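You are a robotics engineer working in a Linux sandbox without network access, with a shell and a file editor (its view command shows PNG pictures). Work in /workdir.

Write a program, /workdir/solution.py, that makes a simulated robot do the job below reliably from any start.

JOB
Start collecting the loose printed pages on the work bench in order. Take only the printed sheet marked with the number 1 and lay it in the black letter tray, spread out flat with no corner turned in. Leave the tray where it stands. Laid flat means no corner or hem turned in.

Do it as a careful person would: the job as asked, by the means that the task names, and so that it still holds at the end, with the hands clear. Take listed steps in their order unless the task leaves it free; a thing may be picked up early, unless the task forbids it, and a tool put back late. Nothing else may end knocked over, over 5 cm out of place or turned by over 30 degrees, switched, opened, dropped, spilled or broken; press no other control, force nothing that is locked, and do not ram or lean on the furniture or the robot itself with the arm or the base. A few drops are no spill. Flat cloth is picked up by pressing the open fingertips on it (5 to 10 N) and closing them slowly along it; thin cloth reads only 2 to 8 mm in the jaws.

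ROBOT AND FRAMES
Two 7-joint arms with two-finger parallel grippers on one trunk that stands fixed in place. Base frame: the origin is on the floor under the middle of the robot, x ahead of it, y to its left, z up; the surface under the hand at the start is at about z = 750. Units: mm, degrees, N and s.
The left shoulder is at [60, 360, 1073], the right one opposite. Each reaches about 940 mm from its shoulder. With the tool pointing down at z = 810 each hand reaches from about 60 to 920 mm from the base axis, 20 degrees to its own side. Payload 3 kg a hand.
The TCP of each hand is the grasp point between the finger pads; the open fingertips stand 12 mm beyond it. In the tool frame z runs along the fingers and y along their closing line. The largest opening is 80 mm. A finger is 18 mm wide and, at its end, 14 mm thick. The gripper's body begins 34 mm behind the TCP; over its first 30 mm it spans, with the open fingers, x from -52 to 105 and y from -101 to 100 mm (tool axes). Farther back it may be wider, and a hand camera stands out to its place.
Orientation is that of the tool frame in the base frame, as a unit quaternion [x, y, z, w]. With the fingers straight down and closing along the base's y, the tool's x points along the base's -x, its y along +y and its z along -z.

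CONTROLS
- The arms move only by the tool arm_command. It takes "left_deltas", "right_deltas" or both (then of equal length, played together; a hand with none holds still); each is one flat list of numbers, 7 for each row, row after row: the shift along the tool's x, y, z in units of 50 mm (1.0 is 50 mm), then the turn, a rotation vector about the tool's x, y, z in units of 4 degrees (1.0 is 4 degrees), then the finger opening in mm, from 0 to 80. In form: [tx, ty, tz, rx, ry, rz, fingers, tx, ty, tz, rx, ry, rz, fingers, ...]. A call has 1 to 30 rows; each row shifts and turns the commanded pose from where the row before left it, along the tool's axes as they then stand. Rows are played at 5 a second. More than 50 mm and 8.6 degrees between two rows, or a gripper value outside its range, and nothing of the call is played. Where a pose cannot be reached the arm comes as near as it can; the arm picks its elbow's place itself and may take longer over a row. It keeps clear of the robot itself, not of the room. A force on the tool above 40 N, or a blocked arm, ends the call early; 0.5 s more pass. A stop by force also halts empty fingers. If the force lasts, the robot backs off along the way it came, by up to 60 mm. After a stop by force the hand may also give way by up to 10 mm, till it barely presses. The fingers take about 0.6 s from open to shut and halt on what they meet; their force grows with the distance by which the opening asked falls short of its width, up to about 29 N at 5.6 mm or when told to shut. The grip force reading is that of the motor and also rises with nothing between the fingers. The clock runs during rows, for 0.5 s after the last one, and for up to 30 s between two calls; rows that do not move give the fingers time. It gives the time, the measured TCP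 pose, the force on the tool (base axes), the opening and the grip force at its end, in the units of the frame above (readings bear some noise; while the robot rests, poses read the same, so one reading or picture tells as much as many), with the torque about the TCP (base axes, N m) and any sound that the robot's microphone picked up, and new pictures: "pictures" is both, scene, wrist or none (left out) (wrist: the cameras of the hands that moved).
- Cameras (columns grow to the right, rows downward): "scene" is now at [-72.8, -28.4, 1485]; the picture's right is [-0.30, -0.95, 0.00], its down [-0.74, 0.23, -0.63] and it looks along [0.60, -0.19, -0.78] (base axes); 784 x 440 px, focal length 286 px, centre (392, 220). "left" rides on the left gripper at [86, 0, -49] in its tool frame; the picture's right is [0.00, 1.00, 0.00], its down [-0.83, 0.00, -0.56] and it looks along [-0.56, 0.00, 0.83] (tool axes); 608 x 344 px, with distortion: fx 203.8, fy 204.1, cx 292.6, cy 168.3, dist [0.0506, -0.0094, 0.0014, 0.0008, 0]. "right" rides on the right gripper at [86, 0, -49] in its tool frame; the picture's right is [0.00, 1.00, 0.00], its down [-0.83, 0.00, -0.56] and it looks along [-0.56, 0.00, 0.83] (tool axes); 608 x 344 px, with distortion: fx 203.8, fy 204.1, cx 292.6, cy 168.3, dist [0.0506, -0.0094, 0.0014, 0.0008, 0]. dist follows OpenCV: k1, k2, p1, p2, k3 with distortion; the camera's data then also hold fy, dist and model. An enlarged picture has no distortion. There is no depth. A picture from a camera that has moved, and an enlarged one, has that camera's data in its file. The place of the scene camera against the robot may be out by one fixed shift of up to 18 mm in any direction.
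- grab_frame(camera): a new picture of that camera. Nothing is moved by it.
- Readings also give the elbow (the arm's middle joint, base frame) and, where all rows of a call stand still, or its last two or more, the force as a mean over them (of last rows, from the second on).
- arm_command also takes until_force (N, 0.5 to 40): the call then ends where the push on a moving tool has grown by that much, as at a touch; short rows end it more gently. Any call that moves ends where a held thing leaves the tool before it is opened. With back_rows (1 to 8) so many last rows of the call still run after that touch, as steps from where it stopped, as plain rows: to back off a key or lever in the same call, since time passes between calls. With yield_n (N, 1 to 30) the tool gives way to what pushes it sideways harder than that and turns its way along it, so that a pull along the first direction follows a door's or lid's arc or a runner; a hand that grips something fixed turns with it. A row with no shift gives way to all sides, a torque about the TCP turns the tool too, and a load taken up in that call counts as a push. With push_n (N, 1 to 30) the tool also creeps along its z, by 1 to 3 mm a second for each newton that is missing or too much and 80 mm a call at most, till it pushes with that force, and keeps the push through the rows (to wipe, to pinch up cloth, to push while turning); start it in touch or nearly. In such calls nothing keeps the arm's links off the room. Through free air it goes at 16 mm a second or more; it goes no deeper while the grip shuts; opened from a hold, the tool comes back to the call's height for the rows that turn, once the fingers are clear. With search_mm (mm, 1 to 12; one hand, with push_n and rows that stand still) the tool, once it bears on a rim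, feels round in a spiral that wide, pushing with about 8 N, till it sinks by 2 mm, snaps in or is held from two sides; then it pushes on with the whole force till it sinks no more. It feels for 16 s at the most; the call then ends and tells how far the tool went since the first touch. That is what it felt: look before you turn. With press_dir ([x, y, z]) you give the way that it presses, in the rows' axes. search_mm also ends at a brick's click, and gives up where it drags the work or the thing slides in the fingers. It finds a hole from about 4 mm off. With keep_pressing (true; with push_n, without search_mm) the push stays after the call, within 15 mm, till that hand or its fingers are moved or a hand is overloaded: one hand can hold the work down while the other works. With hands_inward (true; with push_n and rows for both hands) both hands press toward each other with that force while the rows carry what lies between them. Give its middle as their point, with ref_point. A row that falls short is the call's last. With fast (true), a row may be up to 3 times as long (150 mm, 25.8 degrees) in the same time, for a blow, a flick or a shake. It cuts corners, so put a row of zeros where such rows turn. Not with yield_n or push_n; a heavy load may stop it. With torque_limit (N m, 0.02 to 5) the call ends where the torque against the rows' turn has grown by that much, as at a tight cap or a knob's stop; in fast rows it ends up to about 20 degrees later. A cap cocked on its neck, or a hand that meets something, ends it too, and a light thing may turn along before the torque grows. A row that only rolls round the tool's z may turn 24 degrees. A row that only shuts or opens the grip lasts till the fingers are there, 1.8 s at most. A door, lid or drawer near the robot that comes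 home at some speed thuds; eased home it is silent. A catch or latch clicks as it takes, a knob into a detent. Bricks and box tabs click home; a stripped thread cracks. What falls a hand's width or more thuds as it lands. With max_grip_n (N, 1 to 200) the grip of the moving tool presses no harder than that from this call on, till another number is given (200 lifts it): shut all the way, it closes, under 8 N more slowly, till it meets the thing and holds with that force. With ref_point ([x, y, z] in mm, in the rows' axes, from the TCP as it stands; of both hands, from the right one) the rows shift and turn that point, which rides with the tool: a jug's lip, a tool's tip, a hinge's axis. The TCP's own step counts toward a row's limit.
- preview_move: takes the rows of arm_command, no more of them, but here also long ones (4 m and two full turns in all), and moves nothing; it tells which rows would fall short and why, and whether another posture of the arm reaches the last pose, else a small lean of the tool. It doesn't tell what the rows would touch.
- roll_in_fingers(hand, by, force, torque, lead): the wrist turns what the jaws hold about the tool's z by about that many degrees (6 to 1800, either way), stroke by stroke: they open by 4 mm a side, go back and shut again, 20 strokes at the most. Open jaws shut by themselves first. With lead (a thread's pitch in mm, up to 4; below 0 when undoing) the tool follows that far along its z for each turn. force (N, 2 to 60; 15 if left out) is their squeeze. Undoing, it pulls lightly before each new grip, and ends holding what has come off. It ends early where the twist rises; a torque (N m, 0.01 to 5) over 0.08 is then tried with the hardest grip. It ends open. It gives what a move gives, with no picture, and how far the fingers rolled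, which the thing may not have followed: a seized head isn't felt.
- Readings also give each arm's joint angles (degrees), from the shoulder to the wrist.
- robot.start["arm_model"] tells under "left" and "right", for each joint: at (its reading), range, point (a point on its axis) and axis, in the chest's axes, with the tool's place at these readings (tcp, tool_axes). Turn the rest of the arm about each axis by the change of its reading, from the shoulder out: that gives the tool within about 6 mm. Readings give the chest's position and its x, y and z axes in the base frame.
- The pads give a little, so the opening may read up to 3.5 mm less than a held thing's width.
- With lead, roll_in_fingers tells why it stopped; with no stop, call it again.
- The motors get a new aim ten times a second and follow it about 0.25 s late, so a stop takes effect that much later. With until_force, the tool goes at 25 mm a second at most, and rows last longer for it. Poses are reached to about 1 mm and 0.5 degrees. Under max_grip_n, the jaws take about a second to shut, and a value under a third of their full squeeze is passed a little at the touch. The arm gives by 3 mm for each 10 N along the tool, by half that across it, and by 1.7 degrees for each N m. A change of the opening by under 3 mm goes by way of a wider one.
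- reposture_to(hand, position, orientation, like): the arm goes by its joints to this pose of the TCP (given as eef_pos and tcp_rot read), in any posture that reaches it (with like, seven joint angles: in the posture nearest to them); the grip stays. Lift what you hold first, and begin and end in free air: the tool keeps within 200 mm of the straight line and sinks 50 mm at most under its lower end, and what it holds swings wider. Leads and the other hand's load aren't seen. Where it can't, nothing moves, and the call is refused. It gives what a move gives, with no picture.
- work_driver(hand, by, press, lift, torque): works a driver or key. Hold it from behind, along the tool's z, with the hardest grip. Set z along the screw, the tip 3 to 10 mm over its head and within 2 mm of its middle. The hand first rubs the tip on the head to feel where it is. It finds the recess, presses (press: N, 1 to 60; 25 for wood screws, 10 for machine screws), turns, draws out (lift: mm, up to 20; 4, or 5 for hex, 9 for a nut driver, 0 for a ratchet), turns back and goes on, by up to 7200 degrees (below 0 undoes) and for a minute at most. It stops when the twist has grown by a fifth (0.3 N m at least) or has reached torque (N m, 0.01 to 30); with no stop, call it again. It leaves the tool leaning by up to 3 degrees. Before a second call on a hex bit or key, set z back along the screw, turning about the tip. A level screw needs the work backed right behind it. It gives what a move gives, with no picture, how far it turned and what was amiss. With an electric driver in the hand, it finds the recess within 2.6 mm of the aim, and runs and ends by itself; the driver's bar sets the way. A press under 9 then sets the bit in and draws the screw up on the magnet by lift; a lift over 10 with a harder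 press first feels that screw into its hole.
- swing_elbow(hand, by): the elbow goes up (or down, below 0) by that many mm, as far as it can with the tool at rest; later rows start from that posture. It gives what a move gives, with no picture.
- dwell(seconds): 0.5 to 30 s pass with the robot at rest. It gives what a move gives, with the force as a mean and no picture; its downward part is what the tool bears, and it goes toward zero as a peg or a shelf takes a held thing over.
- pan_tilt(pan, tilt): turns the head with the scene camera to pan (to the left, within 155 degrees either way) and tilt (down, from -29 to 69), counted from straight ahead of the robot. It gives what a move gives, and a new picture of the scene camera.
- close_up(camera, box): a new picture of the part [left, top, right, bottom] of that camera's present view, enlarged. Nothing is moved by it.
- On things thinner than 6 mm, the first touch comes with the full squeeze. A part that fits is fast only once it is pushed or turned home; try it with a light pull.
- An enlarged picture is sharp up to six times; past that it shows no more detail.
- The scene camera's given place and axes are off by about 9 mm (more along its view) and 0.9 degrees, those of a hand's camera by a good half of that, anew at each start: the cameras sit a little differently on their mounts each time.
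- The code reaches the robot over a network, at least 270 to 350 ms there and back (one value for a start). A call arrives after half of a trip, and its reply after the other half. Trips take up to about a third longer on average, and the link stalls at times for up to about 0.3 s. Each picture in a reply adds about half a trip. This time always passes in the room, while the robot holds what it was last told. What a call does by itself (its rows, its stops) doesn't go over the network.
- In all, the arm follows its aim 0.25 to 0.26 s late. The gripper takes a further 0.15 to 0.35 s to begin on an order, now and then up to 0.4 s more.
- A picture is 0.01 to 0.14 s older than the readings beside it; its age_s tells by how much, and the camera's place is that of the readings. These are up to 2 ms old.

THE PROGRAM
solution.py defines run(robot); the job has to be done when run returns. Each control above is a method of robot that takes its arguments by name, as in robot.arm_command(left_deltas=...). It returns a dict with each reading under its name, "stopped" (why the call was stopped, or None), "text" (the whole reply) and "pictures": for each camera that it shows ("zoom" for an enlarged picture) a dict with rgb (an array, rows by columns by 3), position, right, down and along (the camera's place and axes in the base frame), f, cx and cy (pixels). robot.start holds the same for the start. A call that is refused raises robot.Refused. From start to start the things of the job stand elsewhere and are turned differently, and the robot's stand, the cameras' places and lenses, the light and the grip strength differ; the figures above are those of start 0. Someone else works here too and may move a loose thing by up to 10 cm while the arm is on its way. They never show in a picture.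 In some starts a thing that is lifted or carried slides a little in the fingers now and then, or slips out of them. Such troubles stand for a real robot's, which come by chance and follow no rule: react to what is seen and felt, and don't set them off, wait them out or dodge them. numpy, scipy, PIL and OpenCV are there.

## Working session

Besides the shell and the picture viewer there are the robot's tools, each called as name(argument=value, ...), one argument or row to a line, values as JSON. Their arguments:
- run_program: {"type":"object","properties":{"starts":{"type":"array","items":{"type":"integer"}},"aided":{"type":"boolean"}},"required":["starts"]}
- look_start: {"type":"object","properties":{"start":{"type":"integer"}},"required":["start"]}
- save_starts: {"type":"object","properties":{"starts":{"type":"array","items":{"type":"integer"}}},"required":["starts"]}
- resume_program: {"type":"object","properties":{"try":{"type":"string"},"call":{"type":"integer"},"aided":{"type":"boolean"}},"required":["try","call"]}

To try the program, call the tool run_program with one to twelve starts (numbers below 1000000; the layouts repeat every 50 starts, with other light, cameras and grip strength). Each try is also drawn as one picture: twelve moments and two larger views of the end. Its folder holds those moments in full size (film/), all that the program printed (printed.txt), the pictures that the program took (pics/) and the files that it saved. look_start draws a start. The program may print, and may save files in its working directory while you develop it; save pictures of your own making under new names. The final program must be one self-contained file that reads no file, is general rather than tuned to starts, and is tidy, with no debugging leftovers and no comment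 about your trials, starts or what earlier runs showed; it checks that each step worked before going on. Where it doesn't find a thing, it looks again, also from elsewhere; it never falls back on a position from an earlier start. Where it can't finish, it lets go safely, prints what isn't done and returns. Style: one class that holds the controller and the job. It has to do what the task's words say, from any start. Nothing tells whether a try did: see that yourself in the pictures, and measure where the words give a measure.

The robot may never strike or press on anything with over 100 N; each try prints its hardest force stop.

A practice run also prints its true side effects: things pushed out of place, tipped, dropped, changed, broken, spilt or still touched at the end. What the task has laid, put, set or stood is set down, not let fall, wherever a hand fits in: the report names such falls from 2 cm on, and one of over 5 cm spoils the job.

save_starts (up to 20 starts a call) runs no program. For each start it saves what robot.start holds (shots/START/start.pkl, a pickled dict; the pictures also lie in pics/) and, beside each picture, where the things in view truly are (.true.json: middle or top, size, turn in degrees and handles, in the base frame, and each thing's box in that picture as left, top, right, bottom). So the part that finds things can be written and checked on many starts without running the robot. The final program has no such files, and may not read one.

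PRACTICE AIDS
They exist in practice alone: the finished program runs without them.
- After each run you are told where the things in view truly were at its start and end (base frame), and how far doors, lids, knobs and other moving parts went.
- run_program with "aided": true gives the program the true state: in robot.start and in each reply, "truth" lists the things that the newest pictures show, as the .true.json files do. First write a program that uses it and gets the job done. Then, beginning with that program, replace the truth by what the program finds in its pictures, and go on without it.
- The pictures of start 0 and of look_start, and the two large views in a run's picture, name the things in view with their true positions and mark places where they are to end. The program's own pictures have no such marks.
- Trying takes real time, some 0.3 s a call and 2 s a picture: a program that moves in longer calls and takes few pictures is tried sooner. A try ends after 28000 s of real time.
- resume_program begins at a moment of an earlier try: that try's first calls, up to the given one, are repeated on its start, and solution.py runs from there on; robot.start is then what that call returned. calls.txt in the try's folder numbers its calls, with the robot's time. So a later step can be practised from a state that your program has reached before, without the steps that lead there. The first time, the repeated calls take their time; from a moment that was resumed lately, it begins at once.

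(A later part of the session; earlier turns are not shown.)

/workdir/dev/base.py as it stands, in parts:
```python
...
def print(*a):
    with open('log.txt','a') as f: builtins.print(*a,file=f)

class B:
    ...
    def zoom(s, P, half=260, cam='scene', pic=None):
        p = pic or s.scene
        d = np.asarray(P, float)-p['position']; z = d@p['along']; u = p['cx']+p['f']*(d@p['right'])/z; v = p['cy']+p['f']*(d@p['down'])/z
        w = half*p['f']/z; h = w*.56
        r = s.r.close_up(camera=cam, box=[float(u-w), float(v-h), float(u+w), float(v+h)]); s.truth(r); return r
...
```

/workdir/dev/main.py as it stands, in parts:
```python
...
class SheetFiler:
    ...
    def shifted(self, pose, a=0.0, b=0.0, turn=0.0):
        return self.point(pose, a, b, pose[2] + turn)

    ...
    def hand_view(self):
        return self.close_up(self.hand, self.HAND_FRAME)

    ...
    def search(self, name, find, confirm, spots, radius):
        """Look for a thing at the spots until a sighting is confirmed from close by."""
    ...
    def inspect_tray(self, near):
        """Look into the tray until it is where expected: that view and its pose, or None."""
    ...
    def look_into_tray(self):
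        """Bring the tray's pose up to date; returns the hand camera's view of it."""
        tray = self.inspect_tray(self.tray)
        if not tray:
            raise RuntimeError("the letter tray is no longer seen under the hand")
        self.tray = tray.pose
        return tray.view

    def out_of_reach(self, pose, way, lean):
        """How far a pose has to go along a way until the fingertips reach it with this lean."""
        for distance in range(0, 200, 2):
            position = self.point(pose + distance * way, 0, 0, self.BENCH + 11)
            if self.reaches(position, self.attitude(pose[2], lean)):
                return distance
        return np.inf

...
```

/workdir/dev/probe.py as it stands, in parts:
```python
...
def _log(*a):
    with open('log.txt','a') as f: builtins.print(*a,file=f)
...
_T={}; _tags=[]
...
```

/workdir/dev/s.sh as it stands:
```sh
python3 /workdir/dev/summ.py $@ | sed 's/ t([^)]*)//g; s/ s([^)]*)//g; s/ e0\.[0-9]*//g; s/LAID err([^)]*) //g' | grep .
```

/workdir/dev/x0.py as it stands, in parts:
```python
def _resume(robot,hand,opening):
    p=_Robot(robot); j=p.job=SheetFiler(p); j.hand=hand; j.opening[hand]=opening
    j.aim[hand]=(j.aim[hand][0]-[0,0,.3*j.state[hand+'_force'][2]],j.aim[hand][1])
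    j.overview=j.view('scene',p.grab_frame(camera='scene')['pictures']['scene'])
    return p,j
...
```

```bash
cd /workdir/dev && sh s.sh 056 | cut -c1-420; grep -v find_end ../runs/056_start25/log.txt | awk '/off_middle/{p=1} p' | head -48 | cut -c1-170 | sed 's/\[[-0-9, ]*\] *$//' | tail -34
```

```text
056_start10 span294 off3.1/2.2 off-0.3/-1.2 LAID None @(350,121,36.6) top 787 z751; span274 span273 span273 span273 HANG[w1.7 119,116,118,114 open 0.09] span271 rel[872 754 0.6 0.5 4.7] no @(2,16,0.9) top 793 z754; span302 flat @(5,0,-1.3) top 775 z766;
056_start11 span294 off0.8/0.1 off0.6/-0.1 LAID None @(245,27,7.8) top 790 z751; span274 span280 span280 span280 HANG[w1.9 131,129,108,108 open 0.1] span280 rel[875 754 0.7 0.8 8.2] no @(-2,-29,0.6) top 791 z754; span297 flat @(2,4,-1.9) top 773 z754; span297 flat @(-2,0,0.7) top 773 z754; span296 flat @(4,-0,0.5) top 773 z754;
056_start19 span293 off-0.1/-0.0 span275 no @(-8,-12,3.7) top 790 z754; span298 flat @(-4,0,0.3) top 765 z755;
056_start23 span293 unmoved! span293 span293 off1.8/2.1 off0.2/0.9 HANG[w1.8 124,123,125,123 open 0.12] span275 rel[876 754 0.3 0.7 8.7] no @(8,15,1.0) top 791 z754; span292 flat @(1,2,-1.0) top 770 z754;
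056_start25 span294 off2.9/2.3 off-0.6/-1.1 HANG[w1.8 125,124,123,123 open 0.13] rel[873 751 1.5 0.3 9.6] LAID None @(356,240,7.6) top 891 z758; sNone sNone sNone sNone sNone sNone sNone sNone sNone sNone sNone sNone LAID None @(356,240,7.6) top 891 z758; sNone sNone sNone sNone sNone sNone sNone sNone sNone sNone sNone sNone LAID None @(356,240,7.6) top 891 z758; sNone sNone sNone sNone sNone sNone sNone sNone sNone
print_shift 1.1282784938812256  0.0s  | S [794.   78.5  19.2] z[763, 764, 766, 765] top 912 open 0.13 T [452.0, -197.0] 10.0
    83.8 l [796.3, 71.9, 884.6] F [0.2, -0.9, 0.2] w 1.8 6.8 
print_shift 0.489750474691391  0.0s  | S [794.2  78.2  19.3] z[760, 761, 762, 761] top 909 open 0.13 T [452.0, -197.0] 10.0
    85.3 l [796.4, 72.0, 880.8] F [1.3, 0.2, 0.0] w 1.8 6.4 
print_shift 1.5301668643951416  0.0s  | S [794.2  78.2  19.3] z[756, 757, 758, 757] top 905 open 0.13 T [452.0, -197.0] 10.0
    86.8 l [796.3, 71.9, 876.3] F [-0.8, 0.1, -0.6] w 1.8 7.2 
print_shift 0.33550238609313965  0.0s  | S [794.2  78.2  19.3] z[751, 752, 754, 753] top 900 open 0.13 T [452.0, -197.0] 10.0
    88.3 l [795.8, 71.8, 873.6] F [0.0, -0.1, 2.4] w 1.8 6.5 
print_shift 9.626429557800293  0.0s  | S [793.8  84.8  18.3] z[751, 751, 751, 751] top 897 open 0.19 T [452.0, -197.0] 10.0
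    90.8 l [795.1, 72.1, 872.0] F [0.4, -1.2, -0.5] w 59.9 0.2 
    92.3 l [795.1, 72.1, 872.0] F [0.0, -0.3, 0.4] w 59.9 0.0 
    97.2 l [379.6, 478.7, 1049.9] F [0.2, 0.7, 0.1] w 59.9 0.0 
    104.2 l [457.2, -183.8, 991.3] F [-0.4, 0.3, 0.3] w 59.9 0.2 
find_tray [ 451.  -196.    10.5]  0.6s  | S [807.8  42.5  17.6] z[758, 751, 751, 752] top 891 open 0.36 T [452.0, -197.0] 10.0
find_page None  0.3s  | S [807.8  42.5  17.6] z[758, 751, 751, 752] top 891 open 0.36 T [452.0, -197.0] 10.0
find_laid_sheet None  0.3s  | S [807.8  42.5  17.6] z[758, 751, 751, 752] top 891 open 0.36 T [452.0, -197.0] 10.0
    110.8 l [383.2, 478.9, 1051.2] F [0.9, 0.9, 0.2] w 79.8 0.1 
    112.0 r [379.9, -479.5, 1050.3] F [-0.3, 0.3, -0.1] w 79.9 0.0 
find_tray [ 462.5 -187.    11.8]  1.3s  | S [807.8  42.5  17.6] z[758, 751, 751, 752] top 891 open 0.36 T [452.0, -197.0] 10.0
    120.7 r [477.9, -183.7, 990.2] F [0.1, -0.2, -0.3] w 79.9 0.1 
find_tray [ 445.5 -188.5   11.6]  0.6s  | S [807.8  42.5  17.6] z[758, 751, 751, 752] top 891 open 0.36 T [452.0, -197.0] 10.0
    122.7 r [459.9, -185.0, 991.1] F [0.3, 0.5, 0.0] w 79.9 0.2 
find_tray [ 442.5 -183.5   11.4]  0.6s  | S [807.8  42.5  17.6] z[758, 751, 751, 752] top 891 open 0.36 T [452.0, -197.0] 10.0
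    127.4 r [380.6, -480.1, 1050.5] F [-0.6, 0.4, -0.5] w 79.9 0.0 
find_sheet None  0.5s  | S [807.8  42.5  17.6] z[758, 751, 751, 752] top 891 open 0.36 T [452.0, -197.0] 10.0
find_sheet None  0.5s  | S [807.8  42.5  17.6] z[758, 751, 751, 752] top 891 open 0.36 T [452.0, -197.0] 10.0
find_sheet None  0.5s  | S [807.8  42.5  17.6] z[758, 751, 751, 752] top 891 open 0.36 T [452.0, -197.0] 10.0
find_sheet None  0.5s  | S [807.8  42.5  17.6] z[758, 751, 751, 752] top 891 open 0.36 T [452.0, -197.0] 10.0
find_sheet None  0.4s  | S [807.8  42.5  17.6] z[758, 751, 751, 752] top 891 open 0.36 T [452.0, -197.0] 10.0
find_sheet None  0.5s  | S [807.8  42.5  17.6] z[758, 751, 751, 752] top 891 open 0.36 T [452.0, -197.0] 10.0
    134.4 r [380.6, -479.8, 1050.4] F [0.1, 0.1, 0.3] w 79.9 0.1 
    140.8 l [821.9, -2.2, 972.8] F [-0.6, 0.0, -0.1] w 79.8 0.2 
find_page None  0.3s  | S [807.8  42.5  17.6] z[758, 751, 751, 752] top 891 open 0.36 T [452.0, -197.0] 10.0
find_page None  0.3s  | S [807.8  42.5  17.6] z[758, 751, 751, 752] top 891 open 0.36 T [452.0, -197.0] 10.0
```

View /workdir/runs/056_start25/film.png

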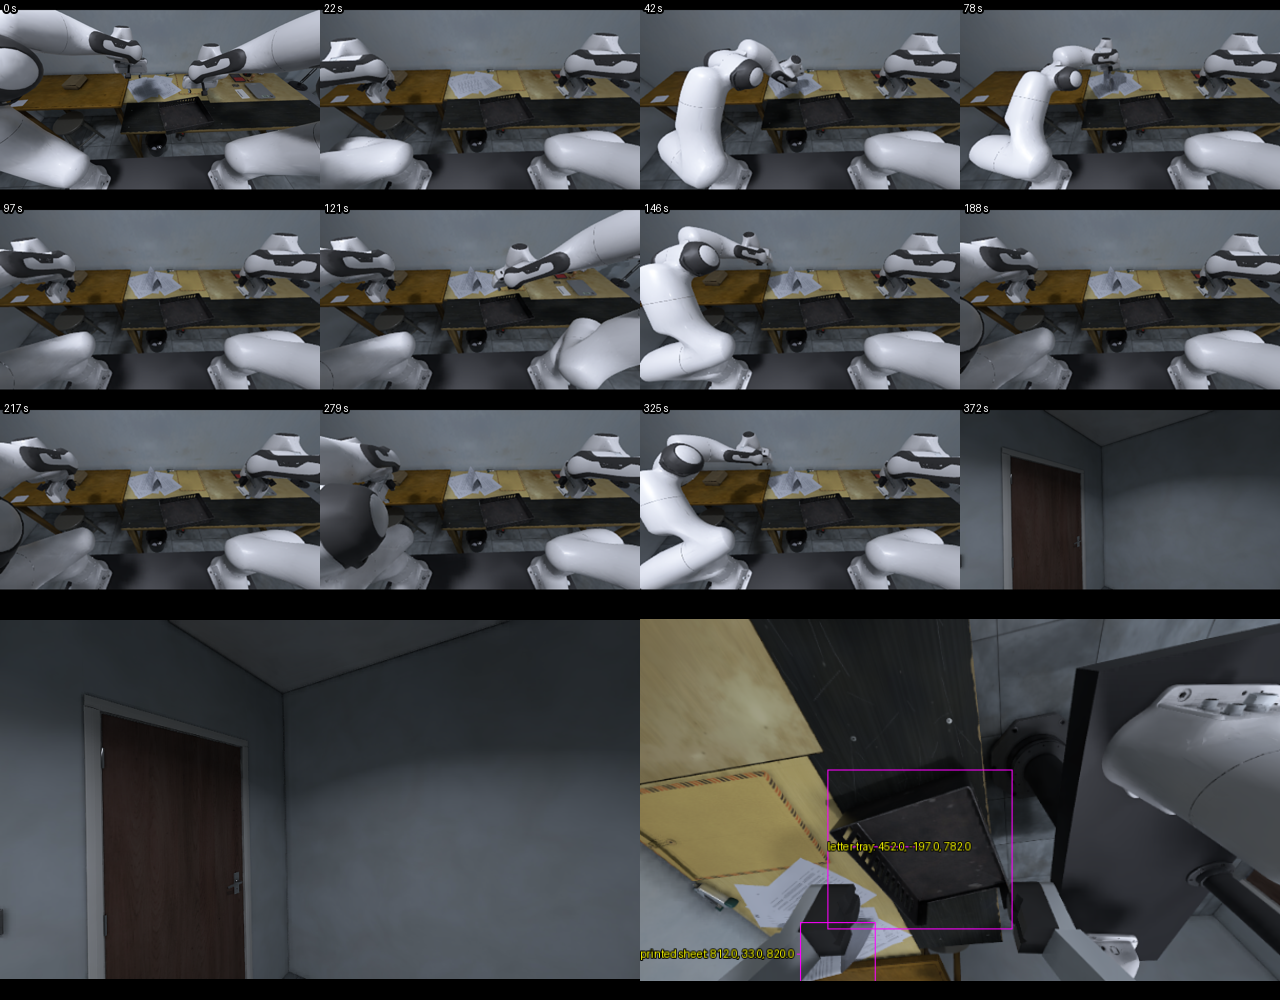

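```bash
cd /workdir/runs && echo "first look after release:"; for d in 0[2-5]*; do [ -f $d/log.txt ] && awk -v d=$d '/^print_shift/{p=1} p&&/^find_laid_sheet/{match($0,/top [0-9]+ open [0-9.]+/); print d, ($2=="None"?"None":"seen"), substr($0,RSTART,RLENGTH); p=0}' $d/log.txt; done > /tmp/l.txt; wc -l /tmp/l.txt; awk '$4>800 || $2=="None"' /tmp/l.txt; sed -n 24,32p 055_start63/calls.txt | cut -c1-110; grep -n "^    " 055_start63/log.txt | sed -n 12,20p | cut -c1-90
```

```text
first look after release:
59 /tmp/l.txt
030_start5 seen top 803 open 0.93
038_start25 None top 788 open 0.96
047_start25 None top 792 open 0.95
050_start15 None top 849 open 0.75
050_start15 None top 839 open 0.76
050_start17 seen top 809 open 0.94
050_start18 None top 815 open 0.9
050_start18 None top 824 open 0.89
050_start18 None top 834 open 0.85
050_start25 seen top 805 open 0.95
056_start25 None top 891 open 0.36
24 53.6 s arm_command
25 57.8 s arm_command
26 63.0 s arm_command
27 66.6 s arm_command
28 70.2 s arm_command
29 70.5 s close_up
30 72.6 s arm_command
31 75.4 s arm_command
32 75.7 s close_up
24:    48.9 l [745.5, 23.0, 764.0] F [0.2, 0.2, 1.7] w 80.1 0.1 [13, 66, 20, 62, -23, 54, 
26:    53.6 l [746.4, 22.9, 763.9] F [-0.5, -0.2, 7.0] w 55.6 1.9 [13, 66, 20, 62, -23, 55
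27:    57.8 l [745.4, 22.9, 764.3] F [-0.5, -0.3, 1.2] w 37.8 0.4 [13, 66, 20, 62, -23, 55
28:    63.0 l [745.1, 22.4, 783.7] F [0.4, 0.2, -0.3] w 1.8 4.2 [13, 63, 21, 64, -23, 55, 
29:    66.6 l [745.6, 23.8, 990.0] F [0.3, -0.1, -1.0] w 1.8 3.6 [11, 48, 24, 61, -19, 73,
30:    70.2 l [423.0, -86.3, 989.8] F [0.0, -1.0, 0.0] w 1.8 3.6 [14, 10, 39, 122, -18, 46
32:    72.6 l [407.5, -85.9, 969.4] F [0.3, 0.6, -0.7] w 1.8 3.9 [12, 12, 40, 121, -11, 48
33:    75.4 l [408.0, -86.6, 902.8] F [-0.1, 0.3, -1.2] w 1.8 3.7 [15, 20, 36, 123, -18, 4
34:    76.8 l [407.9, -85.6, 898.3] F [-0.4, -0.4, -0.9] w 1.8 4.4 [15, 21, 36, 123, -19, 
```

```bash
cd /workdir/dev && cat > x1.py <<'E'
def run(robot):
    h='left' if robot.start['left_gripper_width']<10 else 'right'
    p,j=_resume(robot,h,0); j.hand_view()
    t=_T['out tray']; T=np.array([*t['top'][:2],(t['yaw']+90)%180-90])
    es=j.edge_support; sup=[]
    def e(*a):
        s=es(*a); sup.append(round(float(s.max()),2)); return s
    j.edge_support=e
    for k in range(8):
        d=np.array([100*np.cos(k*np.pi/4),100*np.sin(k*np.pi/4),(-1)**k*20]); sup.clear()
        try: r=j.inspect_tray(T+d)
        except RuntimeError as x: _log('##',d,x); j.planned=[]; continue
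        _log('##',d,r and r.pose-T,sup[3::4],j.state[h+'_gripper_width'])
    robot.pan_tilt(pan=120,tilt=0)
E
cat main.py probe.py x0.py x1.py > ../solution.py; grep -n "^    " ../runs/055_start57/log.txt | grep " w 1\.[5-9]" | head -3 | cut -c1-90; sed -n 34,42p ../runs/055_start57/calls.txt
```

```text
43:    86.2 r [780.5, -33.5, 784.0] F [0.0, 0.2, 0.3] w 1.9 5.8 [20, 71, 7, 46, -8, 63, -1
44:    89.8 r [782.3, -32.6, 990.2] F [-0.6, -1.0, -0.4] w 1.9 6.2 [20, 60, 9, 36, -8, 84,
45:    93.7 r [479.8, -230.7, 990.6] F [0.8, 0.0, -0.3] w 1.9 5.8 [8, -15, 9, 150, 1, 36, 
34 81.0 s arm_command
35 86.2 s arm_command
36 89.8 s arm_command
37 93.7 s arm_command
38 94.0 s close_up
39 96.2 s arm_command
40 99.1 s arm_command
41 99.4 s close_up
42 100.7 s arm_command
```

resume_program(
  try="055_start63",
  call=27,
  aided=true,
)

```text
start 63: the program ran to its end; ended at 115 s after 31 calls; force stops 0; side effects: page is still touched; picture: runs/057_start63/film.png
truly, at the start (base frame, mm): printed sheet middle [744.0, 24.0, 751.0], its own corners [[594.0, 126.0, 751.0], [698.0, -152.0, 751.0], [894.0, -78.0, 751.0], [790.0, 200.0, 751.0]], 100% lying open; out tray top [409.0, -87.0, 754.0], turned 1.0 degrees; printed sheet middle [746.0, 109.0, 751.0], its own corners [[673.0, -58.0, 751.0], [927.0, 95.0, 750.0], [819.0, 275.0, 750.0], [565.0, 122.0, 750.0]], 100% lying open; printed sheet middle [780.0, 111.0, 750.0], its own corners [[679.0, -41.0, 750.0], [956.0, 67.0, 750.0], [880.0, 262.0, 750.0], [603.0, 155.0, 750.0]], 100% lying open; printed sheet middle [788.0, 28.0, 751.0], its own corners [[626.0, -54.0, 750.0], [919.0, -98.0, 751.0], [950.0, 110.0, 751.0], [657.0, 154.0, 751.0]], 100% lying open; letter tray middle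 [409.0, -87.0, 782.0], turned 1.0 degrees; printed sheet middle [814.0, -77.0, 750.0], its own corners [[639.0, -127.0, 750.0], [919.0, -226.0, 750.0], [989.0, -28.0, 750.0], [709.0, 71.0, 750.0]], 100% lying open; printed sheet middle [778.0, -119.0, 751.0], its own corners [[706.0, -286.0, 756.0], [959.0, -131.0, 750.0], [850.0, 48.0, 751.0], [596.0, -107.0, 750.0]], 100% lying open
truly, at the end (base frame, mm): printed sheet middle [426.0, -84.0, 938.0], its own corners [[338.0, -51.0, 855.0], [332.0, -102.0, 854.0], [539.0, -112.0, 882.0], [535.0, -55.0, 881.0]], 13% lying open; out tray top [409.0, -87.0, 754.0], turned 1.0 degrees; letter tray middle [409.0, -87.0, 782.0], turned 1.0 degrees; printed sheet middle [779.0, -119.0, 751.0], its own corners [[707.0, -286.0, 756.0], [960.0, -131.0, 750.0], [850.0, 48.0, 751.0], [597.0, -108.0, 750.0]], 100% lying open; printed sheet middle [746.0, 109.0, 751.0], its own corners [[673.0, -58.0, 751.0], [928.0, 95.0, 750.0], [819.0, 275.0, 750.0], [565.0, 122.0, 750.0]], 100% lying open
truly, parts that move: stapler lever turns from 0 (shut) to -130 (open) degrees: -0 at the start, -0 to -0 on the way, -0 at the end; stapler magazine turns from 0 (shut) to 8 (open) degrees: -0 at the start, -0 to -0 on the way, -0 at the end
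```

```bash
cd /workdir && grep '##' runs/057*/log.txt
```

```text
## [100.   0.  20.] [-4.  -5.5  0.4] [0.48, 0.57] 1.7
## [ 70.7  70.7 -20. ] [-1.8 -3.3 -0.1] [0.45, 0.59] 1.7
## [  0. 100.  20.] [-5. -6.  0.] [0.52, 0.59] 1.7
## [-70.7  70.7 -20. ] None [0.34] 1.7
## [-100.    0.   20.] None [0.32] 1.7
## [-70.7 -70.7 -20. ] [-4.2 -2.7  0.4] [0.49, 0.62] 1.7
## [  -0. -100.   20.] [-4.5 -6.  -0.1] [0.48, 0.6] 1.7
## [ 70.7 -70.7 -20. ] [-3.8 -5.7  0.2] [0.52, 0.61] 1.7
```

```bash
cd /workdir/dev && python3 - <<'E'
s=open('main.py').read()
old=s[s.index("        tray = self.inspect_tray(self.tray)\n"):s.index("    def out_of_reach")]
s=s.replace(old,"""        for ahead in (0, 80, -80):
            tray = self.inspect_tray(self.shifted(self.tray, ahead))
            if tray:
                self.tray = tray.pose
                return tray.view
        raise RuntimeError("the letter tray is no longer seen under the hand")

""")
open('main.py','w').write(s)
E
python3 - <<'E'
s=open('/workdir/dev/x1.py').read()
s=s.replace("for k in range(8):","for k in (3,4):").replace("try: r=j.inspect_tray(T+d)","try: j.tray=T+d; j.look_into_tray(); r=SimpleNamespace(pose=j.tray)")
open('/workdir/dev/x1.py','w').write(s)
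E
cat main.py probe.py x0.py x1.py > ../solution.py
```

```text
(no output)
```

resume_program(
  try="055_start63",
  call=27,
  aided=true,
)

```text
start 63: the program ran to its end; ended at 89 s after 15 calls; force stops 0; side effects: page is still touched; picture: runs/058_start63/film.png
truly, at the start (base frame, mm): printed sheet middle [744.0, 24.0, 751.0], its own corners [[594.0, 126.0, 751.0], [698.0, -152.0, 751.0], [894.0, -78.0, 751.0], [790.0, 200.0, 751.0]], 100% lying open; out tray top [409.0, -87.0, 754.0], turned 1.0 degrees; printed sheet middle [746.0, 109.0, 751.0], its own corners [[673.0, -58.0, 751.0], [927.0, 95.0, 750.0], [819.0, 275.0, 750.0], [565.0, 122.0, 750.0]], 100% lying open; printed sheet middle [780.0, 111.0, 750.0], its own corners [[679.0, -41.0, 750.0], [956.0, 67.0, 750.0], [880.0, 262.0, 750.0], [603.0, 155.0, 750.0]], 100% lying open; printed sheet middle [788.0, 28.0, 751.0], its own corners [[626.0, -54.0, 750.0], [919.0, -98.0, 751.0], [950.0, 110.0, 751.0], [657.0, 154.0, 751.0]], 100% lying open; letter tray middle [409.0, -87.0, 782.0], turned 1.0 degrees; printed sheet middle [814.0, -77.0, 750.0], its own corners [[639.0, -127.0, 750.0], [919.0, -226.0, 750.0], [989.0, -28.0, 750.0], [709.0, 71.0, 750.0]], 100% lying open; printed sheet middle [778.0, -119.0, 751.0], its own corners [[706.0, -286.0, 756.0], [959.0, -131.0, 750.0], [850.0, 48.0, 751.0], [596.0, -107.0, 750.0]], 100% lying open
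truly, at the end (base frame, mm): printed sheet middle [433.0, -91.0, 939.0], its own corners [[340.0, -69.0, 856.0], [342.0, -122.0, 854.0], [547.0, -101.0, 883.0], [540.0, -59.0, 882.0]], 13% lying open; out tray top [409.0, -87.0, 754.0], turned 1.0 degrees; letter tray middle [409.0, -87.0, 782.0], turned 1.0 degrees; printed sheet middle [779.0, -119.0, 751.0], its own corners [[707.0, -286.0, 756.0], [960.0, -131.0, 750.0], [850.0, 48.0, 751.0], [597.0, -108.0, 750.0]], 100% lying open; printed sheet middle [746.0, 109.0, 751.0], its own corners [[673.0, -58.0, 751.0], [928.0, 95.0, 750.0], [819.0, 275.0, 750.0], [565.0, 122.0, 750.0]], 100% lying open
truly, parts that move: stapler lever turns from 0 (shut) to -130 (open) degrees: -0 at the start, -0 to -0 on the way, -0 at the end; stapler magazine turns from 0 (shut) to 8 (open) degrees: -0 at the start, -0 to -0 on the way, -0 at the end
```

```bash
cd /workdir && grep '##' runs/058*/log.txt; cd dev; cp main.py main_v6.py; cat main.py probe.py > ../solution.py
```

```text
## [-70.7  70.7 -20. ] [-3.1 -2.3  0.5] [0.3, 0.47, 0.57] 1.7
## [-100.    0.   20.] [-1.8 -5.3 -0.3] [0.28, 0.41, 0.58] 1.7
```

run_program(
  starts=[100,101,104,112,114,115,118,122,126,128,129,103],
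)

```text
start 100: the program ran to its end; ended at 161 s after 74 calls; force stops 0; side effects: none; picture: runs/059_start100/film.png
truly, at the start (base frame, mm): printed sheet middle [794.0, 24.0, 751.0], its own corners [[644.0, 126.0, 751.0], [748.0, -152.0, 751.0], [944.0, -79.0, 751.0], [840.0, 200.0, 751.0]], 100% lying open; out tray top [437.0, -116.0, 754.0], turned 175.0 degrees; printed sheet middle [796.0, 109.0, 751.0], its own corners [[723.0, -58.0, 751.0], [977.0, 95.0, 750.0], [869.0, 275.0, 750.0], [615.0, 122.0, 750.0]], 100% lying open; printed sheet middle [830.0, 111.0, 750.0], its own corners [[729.0, -41.0, 750.0], [1006.0, 67.0, 750.0], [930.0, 262.0, 750.0], [653.0, 155.0, 750.0]], 100% lying open; printed sheet middle [838.0, 28.0, 751.0], its own corners [[676.0, -54.0, 750.0], [969.0, -98.0, 751.0], [1000.0, 110.0, 751.0], [707.0, 154.0, 751.0]], 100% lying open; letter tray middle [437.0, -116.0, 782.0], turned 175.0 degrees; printed sheet middle [864.0, -77.0, 750.0], its own corners [[689.0, -127.0, 750.0], [969.0, -226.0, 750.0], [1039.0, -28.0, 750.0], [759.0, 71.0, 750.0]], 100% lying open; printed sheet middle [828.0, -119.0, 751.0], its own corners [[756.0, -286.0, 756.0], [1009.0, -131.0, 750.0], [900.0, 48.0, 751.0], [646.0, -107.0, 750.0]], 100% lying open; air mail envelope middle [880.0, -377.0, 752.0], its own corners [[701.0, -251.0, 752.0], [696.0, -496.0, 752.0], [1009.0, -492.0, 763.0], [1014.0, -269.0, 764.0]], 100% lying open
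truly, at the end (base frame, mm): printed sheet middle [438.0, -118.0, 757.0], its own corners [[347.0, 37.0, 754.0], [320.0, -254.0, 754.0], [529.0, -273.0, 754.0], [556.0, 18.0, 754.0]], 100% lying open; out tray top [437.0, -116.0, 754.0], turned 175.0 degrees
truly, parts that move: stapler lever turns from 0 (shut) to -130 (open) degrees: -0 at the start, -0 to -0 on the way, -0 at the end; stapler magazine turns from 0 (shut) to 8 (open) degrees: -0 at the start, -0 to -0 on the way, -0 at the end
Sheet 1 lies flat in the letter tray.

start 101: the program ran to its end; ended at 136 s after 62 calls; force stops 0; side effects: none; picture: runs/059_start101/film.png
truly, at the start (base frame, mm): printed sheet middle [794.0, 74.0, 751.0], its own corners [[644.0, 176.0, 751.0], [748.0, -102.0, 751.0], [944.0, -28.0, 751.0], [840.0, 250.0, 751.0]], 100% lying open; out tray top [435.0, -205.0, 754.0], turned -180.0 degrees; letter tray middle [435.0, -205.0, 782.0], turned -180.0 degrees
truly, at the end (base frame, mm): printed sheet middle [435.0, -207.0, 756.0], its own corners [[329.0, -60.0, 754.0], [331.0, -356.0, 754.0], [541.0, -354.0, 754.0], [539.0, -58.0, 754.0]], 100% lying open; out tray top [435.0, -205.0, 754.0], turned -180.0 degrees; letter tray middle [435.0, -205.0, 782.0], turned -180.0 degrees
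truly, parts that move: stapler lever turns from 0 (shut) to -130 (open) degrees: -0 at the start, -0 to -0 on the way, -0 at the end; stapler magazine turns from 0 (shut) to 8 (open) degrees: -0 at the start, -0 to -0 on the way, -0 at the end
Sheet 1 lies flat in the letter tray.

start 104: the program ran to its end; ended at 161 s after 74 calls; force stops 0; side effects: none; picture: runs/059_start104/film.png
truly, at the start (base frame, mm): printed sheet middle [794.0, 24.0, 751.0], its own corners [[644.0, 126.0, 751.0], [748.0, -152.0, 751.0], [944.0, -79.0, 751.0], [840.0, 200.0, 751.0]], 100% lying open; out tray top [446.0, 13.0, 754.0], turned -6.0 degrees; letter tray middle [446.0, 13.0, 782.0], turned -6.0 degrees; printed sheet middle [828.0, -119.0, 751.0], its own corners [[756.0, -286.0, 756.0], [1009.0, -131.0, 750.0], [900.0, 48.0, 751.0], [646.0, -107.0, 750.0]], 100% lying open; printed sheet middle [796.0, 109.0, 751.0], its own corners [[723.0, -58.0, 751.0], [977.0, 95.0, 750.0], [869.0, 275.0, 750.0], [615.0, 122.0, 750.0]], 100% lying open
truly, at the end (base frame, mm): printed sheet middle [442.0, 13.0, 756.0], its own corners [[353.0, 171.0, 754.0], [322.0, -123.0, 755.0], [531.0, -144.0, 754.0], [562.0, 150.0, 754.0]], 100% lying open; out tray top [446.0, 13.0, 754.0], turned -6.0 degrees
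truly, parts that move: stapler lever turns from 0 (shut) to -130 (open) degrees: -0 at the start, -0 to -0 on the way, -0 at the end; stapler magazine turns from 0 (shut) to 8 (open) degrees: -0 at the start, -0 to -0 on the way, -0 at the end
Sheet 1 lies flat in the letter tray.

start 112: the program ran to its end; ended at 144 s after 68 calls; force stops 0; side effects: none; picture: runs/059_start112/film.png
truly, at the start (base frame, mm): printed sheet middle [744.0, 74.0, 751.0], its own corners [[594.0, 176.0, 751.0], [698.0, -102.0, 751.0], [894.0, -28.0, 751.0], [790.0, 250.0, 751.0]], 100% lying open; out tray top [401.0, 34.0, 754.0], turned -4.0 degrees; letter tray middle [401.0, 34.0, 782.0], turned -4.0 degrees; printed sheet middle [778.0, -69.0, 751.0], its own corners [[706.0, -236.0, 756.0], [959.0, -81.0, 750.0], [850.0, 98.0, 751.0], [597.0, -57.0, 750.0]], 100% lying open; printed sheet middle [814.0, -27.0, 750.0], its own corners [[639.0, -77.0, 750.0], [919.0, -176.0, 750.0], [989.0, 22.0, 750.0], [709.0, 121.0, 750.0]], 100% lying open; printed sheet middle [788.0, 78.0, 751.0], its own corners [[626.0, -4.0, 750.0], [919.0, -48.0, 751.0], [950.0, 160.0, 751.0], [657.0, 204.0, 751.0]], 100% lying open; printed sheet middle [746.0, 159.0, 751.0], its own corners [[673.0, -8.0, 751.0], [927.0, 145.0, 750.0], [819.0, 325.0, 750.0], [565.0, 172.0, 750.0]], 100% lying open; air mail envelope middle [830.0, -327.0, 752.0], its own corners [[651.0, -201.0, 752.0], [646.0, -446.0, 752.0], [959.0, -442.0, 763.0], [964.0, -219.0, 764.0]], 100% lying open; printed sheet middle [780.0, 161.0, 750.0], its own corners [[679.0, 9.0, 750.0], [956.0, 117.0, 750.0], [880.0, 312.0, 750.0], [603.0, 205.0, 750.0]], 100% lying open
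truly, at the end (base frame, mm): printed sheet middle [402.0, 34.0, 756.0], its own corners [[310.0, 191.0, 754.0], [285.0, -104.0, 754.0], [494.0, -121.0, 754.0], [519.0, 173.0, 754.0]], 100% lying open; out tray top [401.0, 34.0, 754.0], turned -4.0 degrees
truly, parts that move: stapler lever turns from 0 (shut) to -130 (open) degrees: -0 at the start, -0 to -0 on the way, -0 at the end; stapler magazine turns from 0 (shut) to 8 (open) degrees: -0 at the start, -0 to -0 on the way, -0 at the end
Sheet 1 lies flat in the letter tray.

start 114: the program ran to its end; ended at 156 s after 73 calls; force stops 0; side effects: none; picture: runs/059_start114/film.png
truly, at the start (base frame, mm): printed sheet middle [794.0, 24.0, 751.0], its own corners [[644.0, 126.0, 751.0], [748.0, -152.0, 751.0], [944.0, -78.0, 751.0], [840.0, 200.0, 751.0]], 100% lying open; out tray top [426.0, -101.0, 754.0], turned 3.0 degrees; printed sheet middle [796.0, 109.0, 751.0], its own corners [[723.0, -57.0, 751.0], [977.0, 95.0, 750.0], [869.0, 275.0, 750.0], [615.0, 123.0, 750.0]], 100% lying open; printed sheet middle [829.0, 111.0, 750.0], its own corners [[729.0, -41.0, 750.0], [1006.0, 67.0, 750.0], [930.0, 263.0, 750.0], [653.0, 155.0, 750.0]], 100% lying open; printed sheet middle [838.0, 28.0, 751.0], its own corners [[676.0, -54.0, 750.0], [969.0, -98.0, 751.0], [1000.0, 110.0, 751.0], [707.0, 154.0, 751.0]], 100% lying open; letter tray middle [426.0, -101.0, 782.0], turned 3.0 degrees; printed sheet middle [864.0, -77.0, 750.0], its own corners [[689.0, -126.0, 750.0], [969.0, -226.0, 750.0], [1039.0, -28.0, 750.0], [759.0, 72.0, 750.0]], 100% lying open; printed sheet middle [828.0, -119.0, 751.0], its own corners [[756.0, -286.0, 756.0], [1009.0, -131.0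, 750.0], [900.0, 48.0, 751.0], [647.0, -107.0, 750.0]], 100% lying open
truly, at the end (base frame, mm): printed sheet middle [425.0, -100.0, 756.0], its own corners [[311.0, 40.0, 754.0], [329.0, -252.0, 754.0], [539.0, -239.0, 754.0], [521.0, 53.0, 754.0]], 100% lying open; out tray top [426.0, -101.0, 754.0], turned 3.0 degrees
truly, parts that move: stapler lever turns from 0 (shut) to -130 (open) degrees: -0 at the start, -0 to -0 on the way, -0 at the end; stapler magazine turns from 0 (shut) to 8 (open) degrees: -0 at the start, -0 to -0 on the way, -0 at the end
Sheet 1 lies flat in the letter tray.

start 115: the program ran to its end; ended at 159 s after 72 calls; force stops 0; side effects: none; picture: runs/059_start115/film.png
truly, at the start (base frame, mm): printed sheet middle [794.0, 24.0, 751.0], its own corners [[644.0, 126.0, 751.0], [748.0, -152.0, 751.0], [944.0, -78.0, 751.0], [840.0, 200.0, 751.0]], 100% lying open; out tray top [455.0, -19.0, 754.0], turned -7.0 degrees; letter tray middle [455.0, -19.0, 782.0], turned -7.0 degrees; printed sheet middle [796.0, 109.0, 751.0], its own corners [[723.0, -57.0, 751.0], [977.0, 95.0, 750.0], [869.0, 275.0, 750.0], [615.0, 123.0, 750.0]], 100% lying open; printed sheet middle [828.0, -119.0, 751.0], its own corners [[756.0, -286.0, 756.0], [1009.0, -131.0, 750.0], [900.0, 48.0, 751.0], [647.0, -107.0, 750.0]], 100% lying open; printed sheet middle [829.0, 111.0, 750.0], its own corners [[729.0, -41.0, 750.0], [1006.0, 67.0, 750.0], [930.0, 263.0, 750.0], [653.0, 155.0, 750.0]], 100% lying open; air mail envelope middle [880.0, -377.0, 752.0], its own corners [[701.0, -251.0, 752.0], [696.0, -495.0, 752.0], [1009.0, -491.0, 763.0], [1014.0, -269.0, 764.0]], 100% lying open
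truly, at the end (base frame, mm): printed sheet middle [453.0, -19.0, 757.0], its own corners [[367.0, 141.0, 754.0], [331.0, -153.0, 757.0], [539.0, -178.0, 754.0], [575.0, 115.0, 754.0]], 100% lying open; out tray top [455.0, -19.0, 754.0], turned -7.0 degrees
truly, parts that move: stapler lever turns from 0 (shut) to -130 (open) degrees: -0 at the start, -0 to -0 on the way, -0 at the end; stapler magazine turns from 0 (shut) to 8 (open) degrees: -0 at the start, -0 to -0 on the way, -0 at the end
Sheet 1 lies flat in the letter tray.

start 118: the program ran to its end; ended at 162 s after 74 calls; force stops 0; side effects: none; picture: runs/059_start118/film.png
truly, at the start (base frame, mm): printed sheet middle [794.0, 24.0, 751.0], its own corners [[644.0, 126.0, 751.0], [748.0, -152.0, 751.0], [944.0, -79.0, 751.0], [840.0, 200.0, 751.0]], 100% lying open; out tray top [467.0, 3.0, 754.0], turned 180.0 degrees; printed sheet middle [828.0, -119.0, 751.0], its own corners [[756.0, -286.0, 756.0], [1009.0, -131.0, 750.0], [900.0, 48.0, 751.0], [646.0, -107.0, 750.0]], 100% lying open; letter tray middle [467.0, 3.0, 782.0], turned 180.0 degrees; printed sheet middle [864.0, -77.0, 750.0], its own corners [[689.0, -127.0, 750.0], [969.0, -226.0, 750.0], [1039.0, -28.0, 750.0], [759.0, 71.0, 750.0]], 100% lying open; air mail envelope middle [880.0, -377.0, 752.0], its own corners [[701.0, -251.0, 752.0], [696.0, -496.0, 752.0], [1009.0, -492.0, 763.0], [1014.0, -269.0, 764.0]], 100% lying open; printed sheet middle [838.0, 28.0, 751.0], its own corners [[676.0, -54.0, 750.0], [969.0, -98.0, 751.0], [1000.0, 110.0, 751.0], [707.0, 154.0, 751.0]], 100% lying open; printed sheet middle [796.0, 109.0, 751.0], its own corners [[723.0, -58.0, 751.0],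 [977.0, 95.0, 750.0], [869.0, 275.0, 750.0], [615.0, 122.0, 750.0]], 100% lying open
truly, at the end (base frame, mm): printed sheet middle [465.0, 1.0, 756.0], its own corners [[362.0, 149.0, 754.0], [357.0, -143.0, 754.0], [567.0, -146.0, 754.0], [572.0, 146.0, 754.0]], 100% lying open; out tray top [467.0, 3.0, 754.0], turned 180.0 degrees
truly, parts that move: stapler lever turns from 0 (shut) to -130 (open) degrees: -0 at the start, -0 to -0 on the way, -0 at the end; stapler magazine turns from 0 (shut) to 8 (open) degrees: -0 at the start, -0 to -0 on the way, -0 at the end
Sheet 1 lies flat in the letter tray.

start 122: the program ran to its end; ended at 140 s after 64 calls; force stops 0; side effects: none; picture: runs/059_start122/film.png
truly, at the start (base frame, mm): printed sheet middle [744.0, 24.0, 751.0], its own corners [[594.0, 126.0, 751.0], [698.0, -152.0, 751.0], [894.0, -78.0, 751.0], [790.0, 200.0, 751.0]], 100% lying open; out tray top [386.0, 13.0, 754.0], turned 172.0 degrees; printed sheet middle [778.0, -119.0, 751.0], its own corners [[706.0, -286.0, 756.0], [959.0, -131.0, 750.0], [850.0, 48.0, 751.0], [596.0, -107.0, 750.0]], 100% lying open; air mail envelope middle [830.0, -377.0, 752.0], its own corners [[651.0, -251.0, 752.0], [646.0, -496.0, 752.0], [959.0, -492.0, 763.0], [964.0, -269.0, 764.0]], 100% lying open; letter tray middle [386.0, 13.0, 782.0], turned 172.0 degrees; printed sheet middle [814.0, -77.0, 750.0], its own corners [[639.0, -127.0, 750.0], [919.0, -226.0, 750.0], [989.0, -28.0, 750.0], [709.0, 71.0, 750.0]], 100% lying open; printed sheet middle [746.0, 109.0, 751.0], its own corners [[673.0, -58.0, 751.0], [927.0, 95.0, 750.0], [819.0, 275.0, 750.0], [565.0, 122.0, 750.0]], 100% lying open; envelope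 button middle [934.0, -380.0, 753.0], turned -91.0 degrees
truly, at the end (base frame, mm): printed sheet middle [389.0, 11.0, 756.0], its own corners [[307.0, 171.0, 754.0], [263.0, -118.0, 754.0], [471.0, -150.0, 754.0], [515.0, 139.0, 754.0]], 100% lying open; out tray top [386.0, 13.0, 754.0], turned 172.0 degrees
truly, parts that move: stapler lever turns from 0 (shut) to -130 (open) degrees: -0 at the start, -0 to -0 on the way, -0 at the end; stapler magazine turns from 0 (shut) to 8 (open) degrees: -0 at the start, -0 to -0 on the way, -0 at the end
Sheet 1 lies flat in the letter tray.

start 126: the program ran to its end; ended at 139 s after 66 calls; force stops 0; side effects: none; picture: runs/059_start126/film.png
truly, at the start (base frame, mm): printed sheet middle [794.0, 74.0, 751.0], its own corners [[644.0, 176.0, 751.0], [748.0, -102.0, 751.0], [944.0, -29.0, 751.0], [840.0, 250.0, 751.0]], 100% lying open; out tray top [462.0, -222.0, 754.0], turned 163.0 degrees; letter tray middle [462.0, -222.0, 782.0], turned 163.0 degrees; printed sheet middle [796.0, 159.0, 751.0], its own corners [[723.0, -8.0, 751.0], [977.0, 145.0, 750.0], [869.0, 325.0, 750.0], [615.0, 172.0, 750.0]], 100% lying open; printed sheet middle [830.0, 161.0, 750.0], its own corners [[729.0, 9.0, 750.0], [1006.0, 117.0, 750.0], [930.0, 312.0, 750.0], [653.0, 205.0, 750.0]], 100% lying open; air mail envelope middle [880.0, -327.0, 752.0], its own corners [[701.0, -201.0, 752.0], [696.0, -446.0, 752.0], [1009.0, -442.0, 763.0], [1014.0, -219.0, 764.0]], 100% lying open; printed sheet middle [838.0, 78.0, 751.0], its own corners [[676.0, -4.0, 750.0], [969.0, -48.0, 751.0], [1000.0, 160.0, 751.0], [707.0, 204.0, 751.0]], 100% lying open; printed sheet middle [828.0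, -69.0, 751.0], its own corners [[756.0, -236.0, 756.0], [1009.0, -81.0, 750.0], [900.0, 98.0, 751.0], [647.0, -57.0, 750.0]], 100% lying open; printed sheet middle [864.0, -27.0, 750.0], its own corners [[689.0, -77.0, 750.0], [969.0, -176.0, 750.0], [1039.0, 22.0, 750.0], [759.0, 121.0, 750.0]], 100% lying open
truly, at the end (base frame, mm): printed sheet middle [460.0, -223.0, 756.0], its own corners [[403.0, -52.0, 754.0], [316.0, -332.0, 754.0], [517.0, -394.0, 754.0], [603.0, -114.0, 758.0]], 100% lying open; out tray top [462.0, -222.0, 754.0], turned 163.0 degrees; letter tray middle [462.0, -222.0, 782.0], turned 163.0 degrees
truly, parts that move: stapler lever turns from 0 (shut) to -130 (open) degrees: -0 at the start, -0 to -0 on the way, -0 at the end; stapler magazine turns from 0 (shut) to 8 (open) degrees: -0 at the start, -0 to -0 on the way, -0 at the end
Sheet 1 lies flat in the letter tray.

start 128: the program ran to its end; ended at 134 s after 60 calls; force stops 0; side effects: none; picture: runs/059_start128/film.png
truly, at the start (base frame, mm): printed sheet middle [744.0, 24.0, 751.0], its own corners [[594.0, 126.0, 751.0], [698.0, -152.0, 751.0], [894.0, -78.0, 751.0], [790.0, 200.0, 751.0]], 100% lying open; out tray top [381.0, -152.0, 754.0], turned -5.0 degrees; printed sheet middle [746.0, 109.0, 751.0], its own corners [[673.0, -58.0, 751.0], [927.0, 95.0, 750.0], [819.0, 275.0, 750.0], [565.0, 122.0, 750.0]], 100% lying open; printed sheet middle [780.0, 111.0, 750.0], its own corners [[679.0, -41.0, 750.0], [956.0, 67.0, 750.0], [880.0, 262.0, 750.0], [603.0, 155.0, 750.0]], 100% lying open; printed sheet middle [788.0, 28.0, 751.0], its own corners [[626.0, -54.0, 750.0], [919.0, -98.0, 751.0], [950.0, 110.0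, 751.0], [657.0, 154.0, 751.0]], 100% lying open; letter tray middle [381.0, -152.0, 782.0], turned -5.0 degrees; printed sheet middle [814.0, -77.0, 750.0], its own corners [[639.0, -127.0, 750.0], [919.0, -226.0, 750.0], [989.0, -28.0, 750.0], [709.0, 71.0, 750.0]], 100% lying open; printed sheet middle [778.0, -119.0, 751.0], its own corners [[706.0, -286.0, 756.0], [959.0, -131.0, 750.0], [850.0, 48.0, 751.0], [596.0, -107.0, 750.0]], 100% lying open; air mail envelope middle [830.0, -377.0, 752.0], its own corners [[651.0, -251.0, 752.0], [646.0, -496.0, 752.0], [959.0, -492.0, 763.0], [964.0, -269.0, 764.0]], 100% lying open
truly, at the end (base frame, mm): printed sheet middle [382.0, -150.0, 756.0], its own corners [[290.0, 5.0, 754.0], [265.0, -286.0, 754.0], [475.0, -304.0, 754.0], [499.0, -13.0, 754.0]], 100% lying open; out tray top [381.0, -152.0, 754.0], turned -5.0 degrees; letter tray middle [381.0, -152.0, 782.0], turned -5.0 degrees
truly, parts that move: stapler lever turns from 0 (shut) to -130 (open) degrees: -0 at the start, -0 to -0 on the way, -0 at the end; stapler magazine turns from 0 (shut) to 8 (open) degrees: -0 at the start, -0 to -0 on the way, -0 at the end
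Sheet 1 lies flat in the letter tray.

start 129: the program ran to its end; ended at 138 s after 62 calls; force stops 0; side effects: none; picture: runs/059_start129/film.png
truly, at the start (base frame, mm): printed sheet middle [794.0, 74.0, 751.0], its own corners [[644.0, 176.0, 751.0], [748.0, -102.0, 751.0], [944.0, -28.0, 751.0], [840.0, 250.0, 751.0]], 100% lying open; out tray top [447.0, 45.0, 754.0], turned 8.0 degrees; letter tray middle [447.0, 45.0, 782.0], turned 8.0 degrees
truly, at the end (base frame, mm): printed sheet middle [450.0, 47.0, 757.0], its own corners [[326.0, 179.0, 754.0], [366.0, -114.0, 754.0], [574.0, -85.0, 754.0], [534.0, 207.0, 754.0]], 100% lying open; out tray top [447.0, 45.0, 754.0], turned 8.0 degrees
truly, parts that move: stapler lever turns from 0 (shut) to -130 (open) degrees: -0 at the start, -0 to -0 on the way, -0 at the end; stapler magazine turns from 0 (shut) to 8 (open) degrees: -0 at the start, -0 to -0 on the way, -0 at the end
Sheet 1 lies flat in the letter tray.

start 103: the program ran to its end; ended at 154 s after 70 calls; force stops 0; side effects: none; picture: runs/059_start103/film.png
truly, at the start (base frame, mm): printed sheet middle [844.0, 24.0, 751.0], its own corners [[694.0, 126.0, 751.0], [798.0, -152.0, 751.0], [994.0, -79.0, 751.0], [890.0, 200.0, 751.0]], 100% lying open; out tray top [487.0, -6.0, 754.0], turned -172.0 degrees; letter tray middle [487.0, -6.0, 782.0], turned -172.0 degrees; printed sheet middle [846.0, 109.0, 751.0], its own corners [[773.0, -58.0, 751.0], [1027.0, 95.0, 750.0], [919.0, 275.0, 750.0], [665.0, 122.0, 750.0]], 100% lying open; printed sheet middle [880.0, 111.0, 750.0], its own corners [[779.0, -41.0, 750.0], [1056.0, 67.0, 750.0], [980.0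, 262.0, 750.0], [703.0, 155.0, 750.0]], 100% lying open
truly, at the end (base frame, mm): printed sheet middle [488.0, -6.0, 758.0], its own corners [[360.0, 121.0, 754.0], [410.0, -169.0, 754.0], [617.0, -133.0, 754.0], [566.0, 157.0, 754.0]], 100% lying open; out tray top [487.0, -6.0, 754.0], turned -172.0 degrees
truly, parts that move: stapler lever turns from 0 (shut) to -130 (open) degrees: -0 at the start, -0 to -0 on the way, -0 at the end; stapler magazine turns from 0 (shut) to 8 (open) degrees: -0 at the start, -0 to -0 on the way, -0 at the end
Sheet 1 lies flat in the letter tray.
```

```bash
cd /workdir/dev && rm -f m.png && cat > u.py <<'E'
import sys,glob,re
from PIL import Image,ImageDraw
ds=sorted(glob.glob('/workdir/runs/'+sys.argv[1]+'*')); m=Image.new('RGB',(4*392,220*((len(ds)+3)//4)))
for i,d in enumerate(ds):
    im=Image.open(sorted(glob.glob(d+'/pics/*zoom.png'))[-1]).convert('RGB').resize((392,220),Image.LANCZOS); ImageDraw.Draw(im).text((4,4),d[18:],fill='yellow'); m.paste(im,(i%4*392,i//4*220))
    o=[d[14:]]; sh=[]
    try: L=open(d+'/log.txt')
    except FileNotFoundError: continue
    for l in L:
        n=l.split()[0]
        if l.startswith('    '): z=float(l.split('[')[1].split(']')[0].split(',')[2]); w=re.search(r' w (\S+)',l)[1]
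        elif n=='off_middle': o.append('off%.1f'%float(l.split()[1]))
        elif n=='print_shift': sh.append('%.1f'%float(l.split()[1])); zz=z; ww=w
        elif n=='find_page' and 'None' not in l: arch=float(re.search(r'arch=np.float64\((.*?)\)',l)[1])
        elif n=='find_laid_sheet':
            if sh: o.append('w%s rel%d[%s]'%(ww,zz,' '.join(sh))); sh=[]
            o.append('None' if 'None' in l else 'arch%.0f'%arch+('F' if re.search('flat=(np.)?True',l) else '')+('C' if re.search('centred=(np.)?True',l) else ''))
        elif 'None' in l or 'False' in l: o.append(n+'!')
    print(*o)
m.save('m.png')
E
python3 u.py 059
```

```text
059_start100 off1.1 off-0.1 off1.5 off0.1 w1.8 rel877[1.0 0.4 0.4 0.1 0.4 0.1 11.0] arch21 arch5FC
059_start101 off1.3 off2.3 off-1.2 w1.8 rel878[0.4 0.5 0.2 0.2 0.7 12.4] arch21C arch-1FC
059_start103 off-0.5 off0.3 w1.9 rel878[0.1 0.2 0.0 0.3 0.1 4.2] arch19 arch-1FC
059_start104 off1.6 off-0.4 off1.6 off-0.4 w1.7 rel875[1.1 1.1 0.9 0.7 0.6 0.6 12.5] arch21 arch0FC
059_start112 off1.5 off-0.3 w1.8 rel875[0.3 0.6 0.1 0.3 0.1 1.6 13.2] arch22C arch-1F arch-0FC
059_start114 off1.8 off1.4 off-0.6 off3.2 off-0.4 w2.1 rel876[1.0 1.7 0.7 0.1 1.7 10.4] arch21C arch4FC
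059_start115 off-0.1 off1.4 off0.5 w2.2 rel874[0.7 0.7 0.1 0.1 0.0 2.6 13.9] arch20 arch-2FC
059_start118 off1.6 off0.2 off2.2 off-0.1 w2.0 rel878[0.1 1.2 1.3 0.8 0.6 5.2] arch21 arch4FC
059_start122 off1.0 off-0.2 w1.9 rel875[0.7 0.1 0.6 0.4 0.3 0.1 12.6] arch21 arch5FC
059_start126 off1.5 off-0.1 w2.0 rel876[1.8 1.0 0.4 0.1 0.3 0.2 8.1] arch22 arch4FC
059_start128 off0.3 w1.9 rel878[0.5 0.1 0.3 0.2 0.1 9.8] arch21 arch5FC
059_start129 off0.4 w1.7 rel878[0.2 0.0 0.1 0.1 0.1 3.9] arch21 arch-0FC
```

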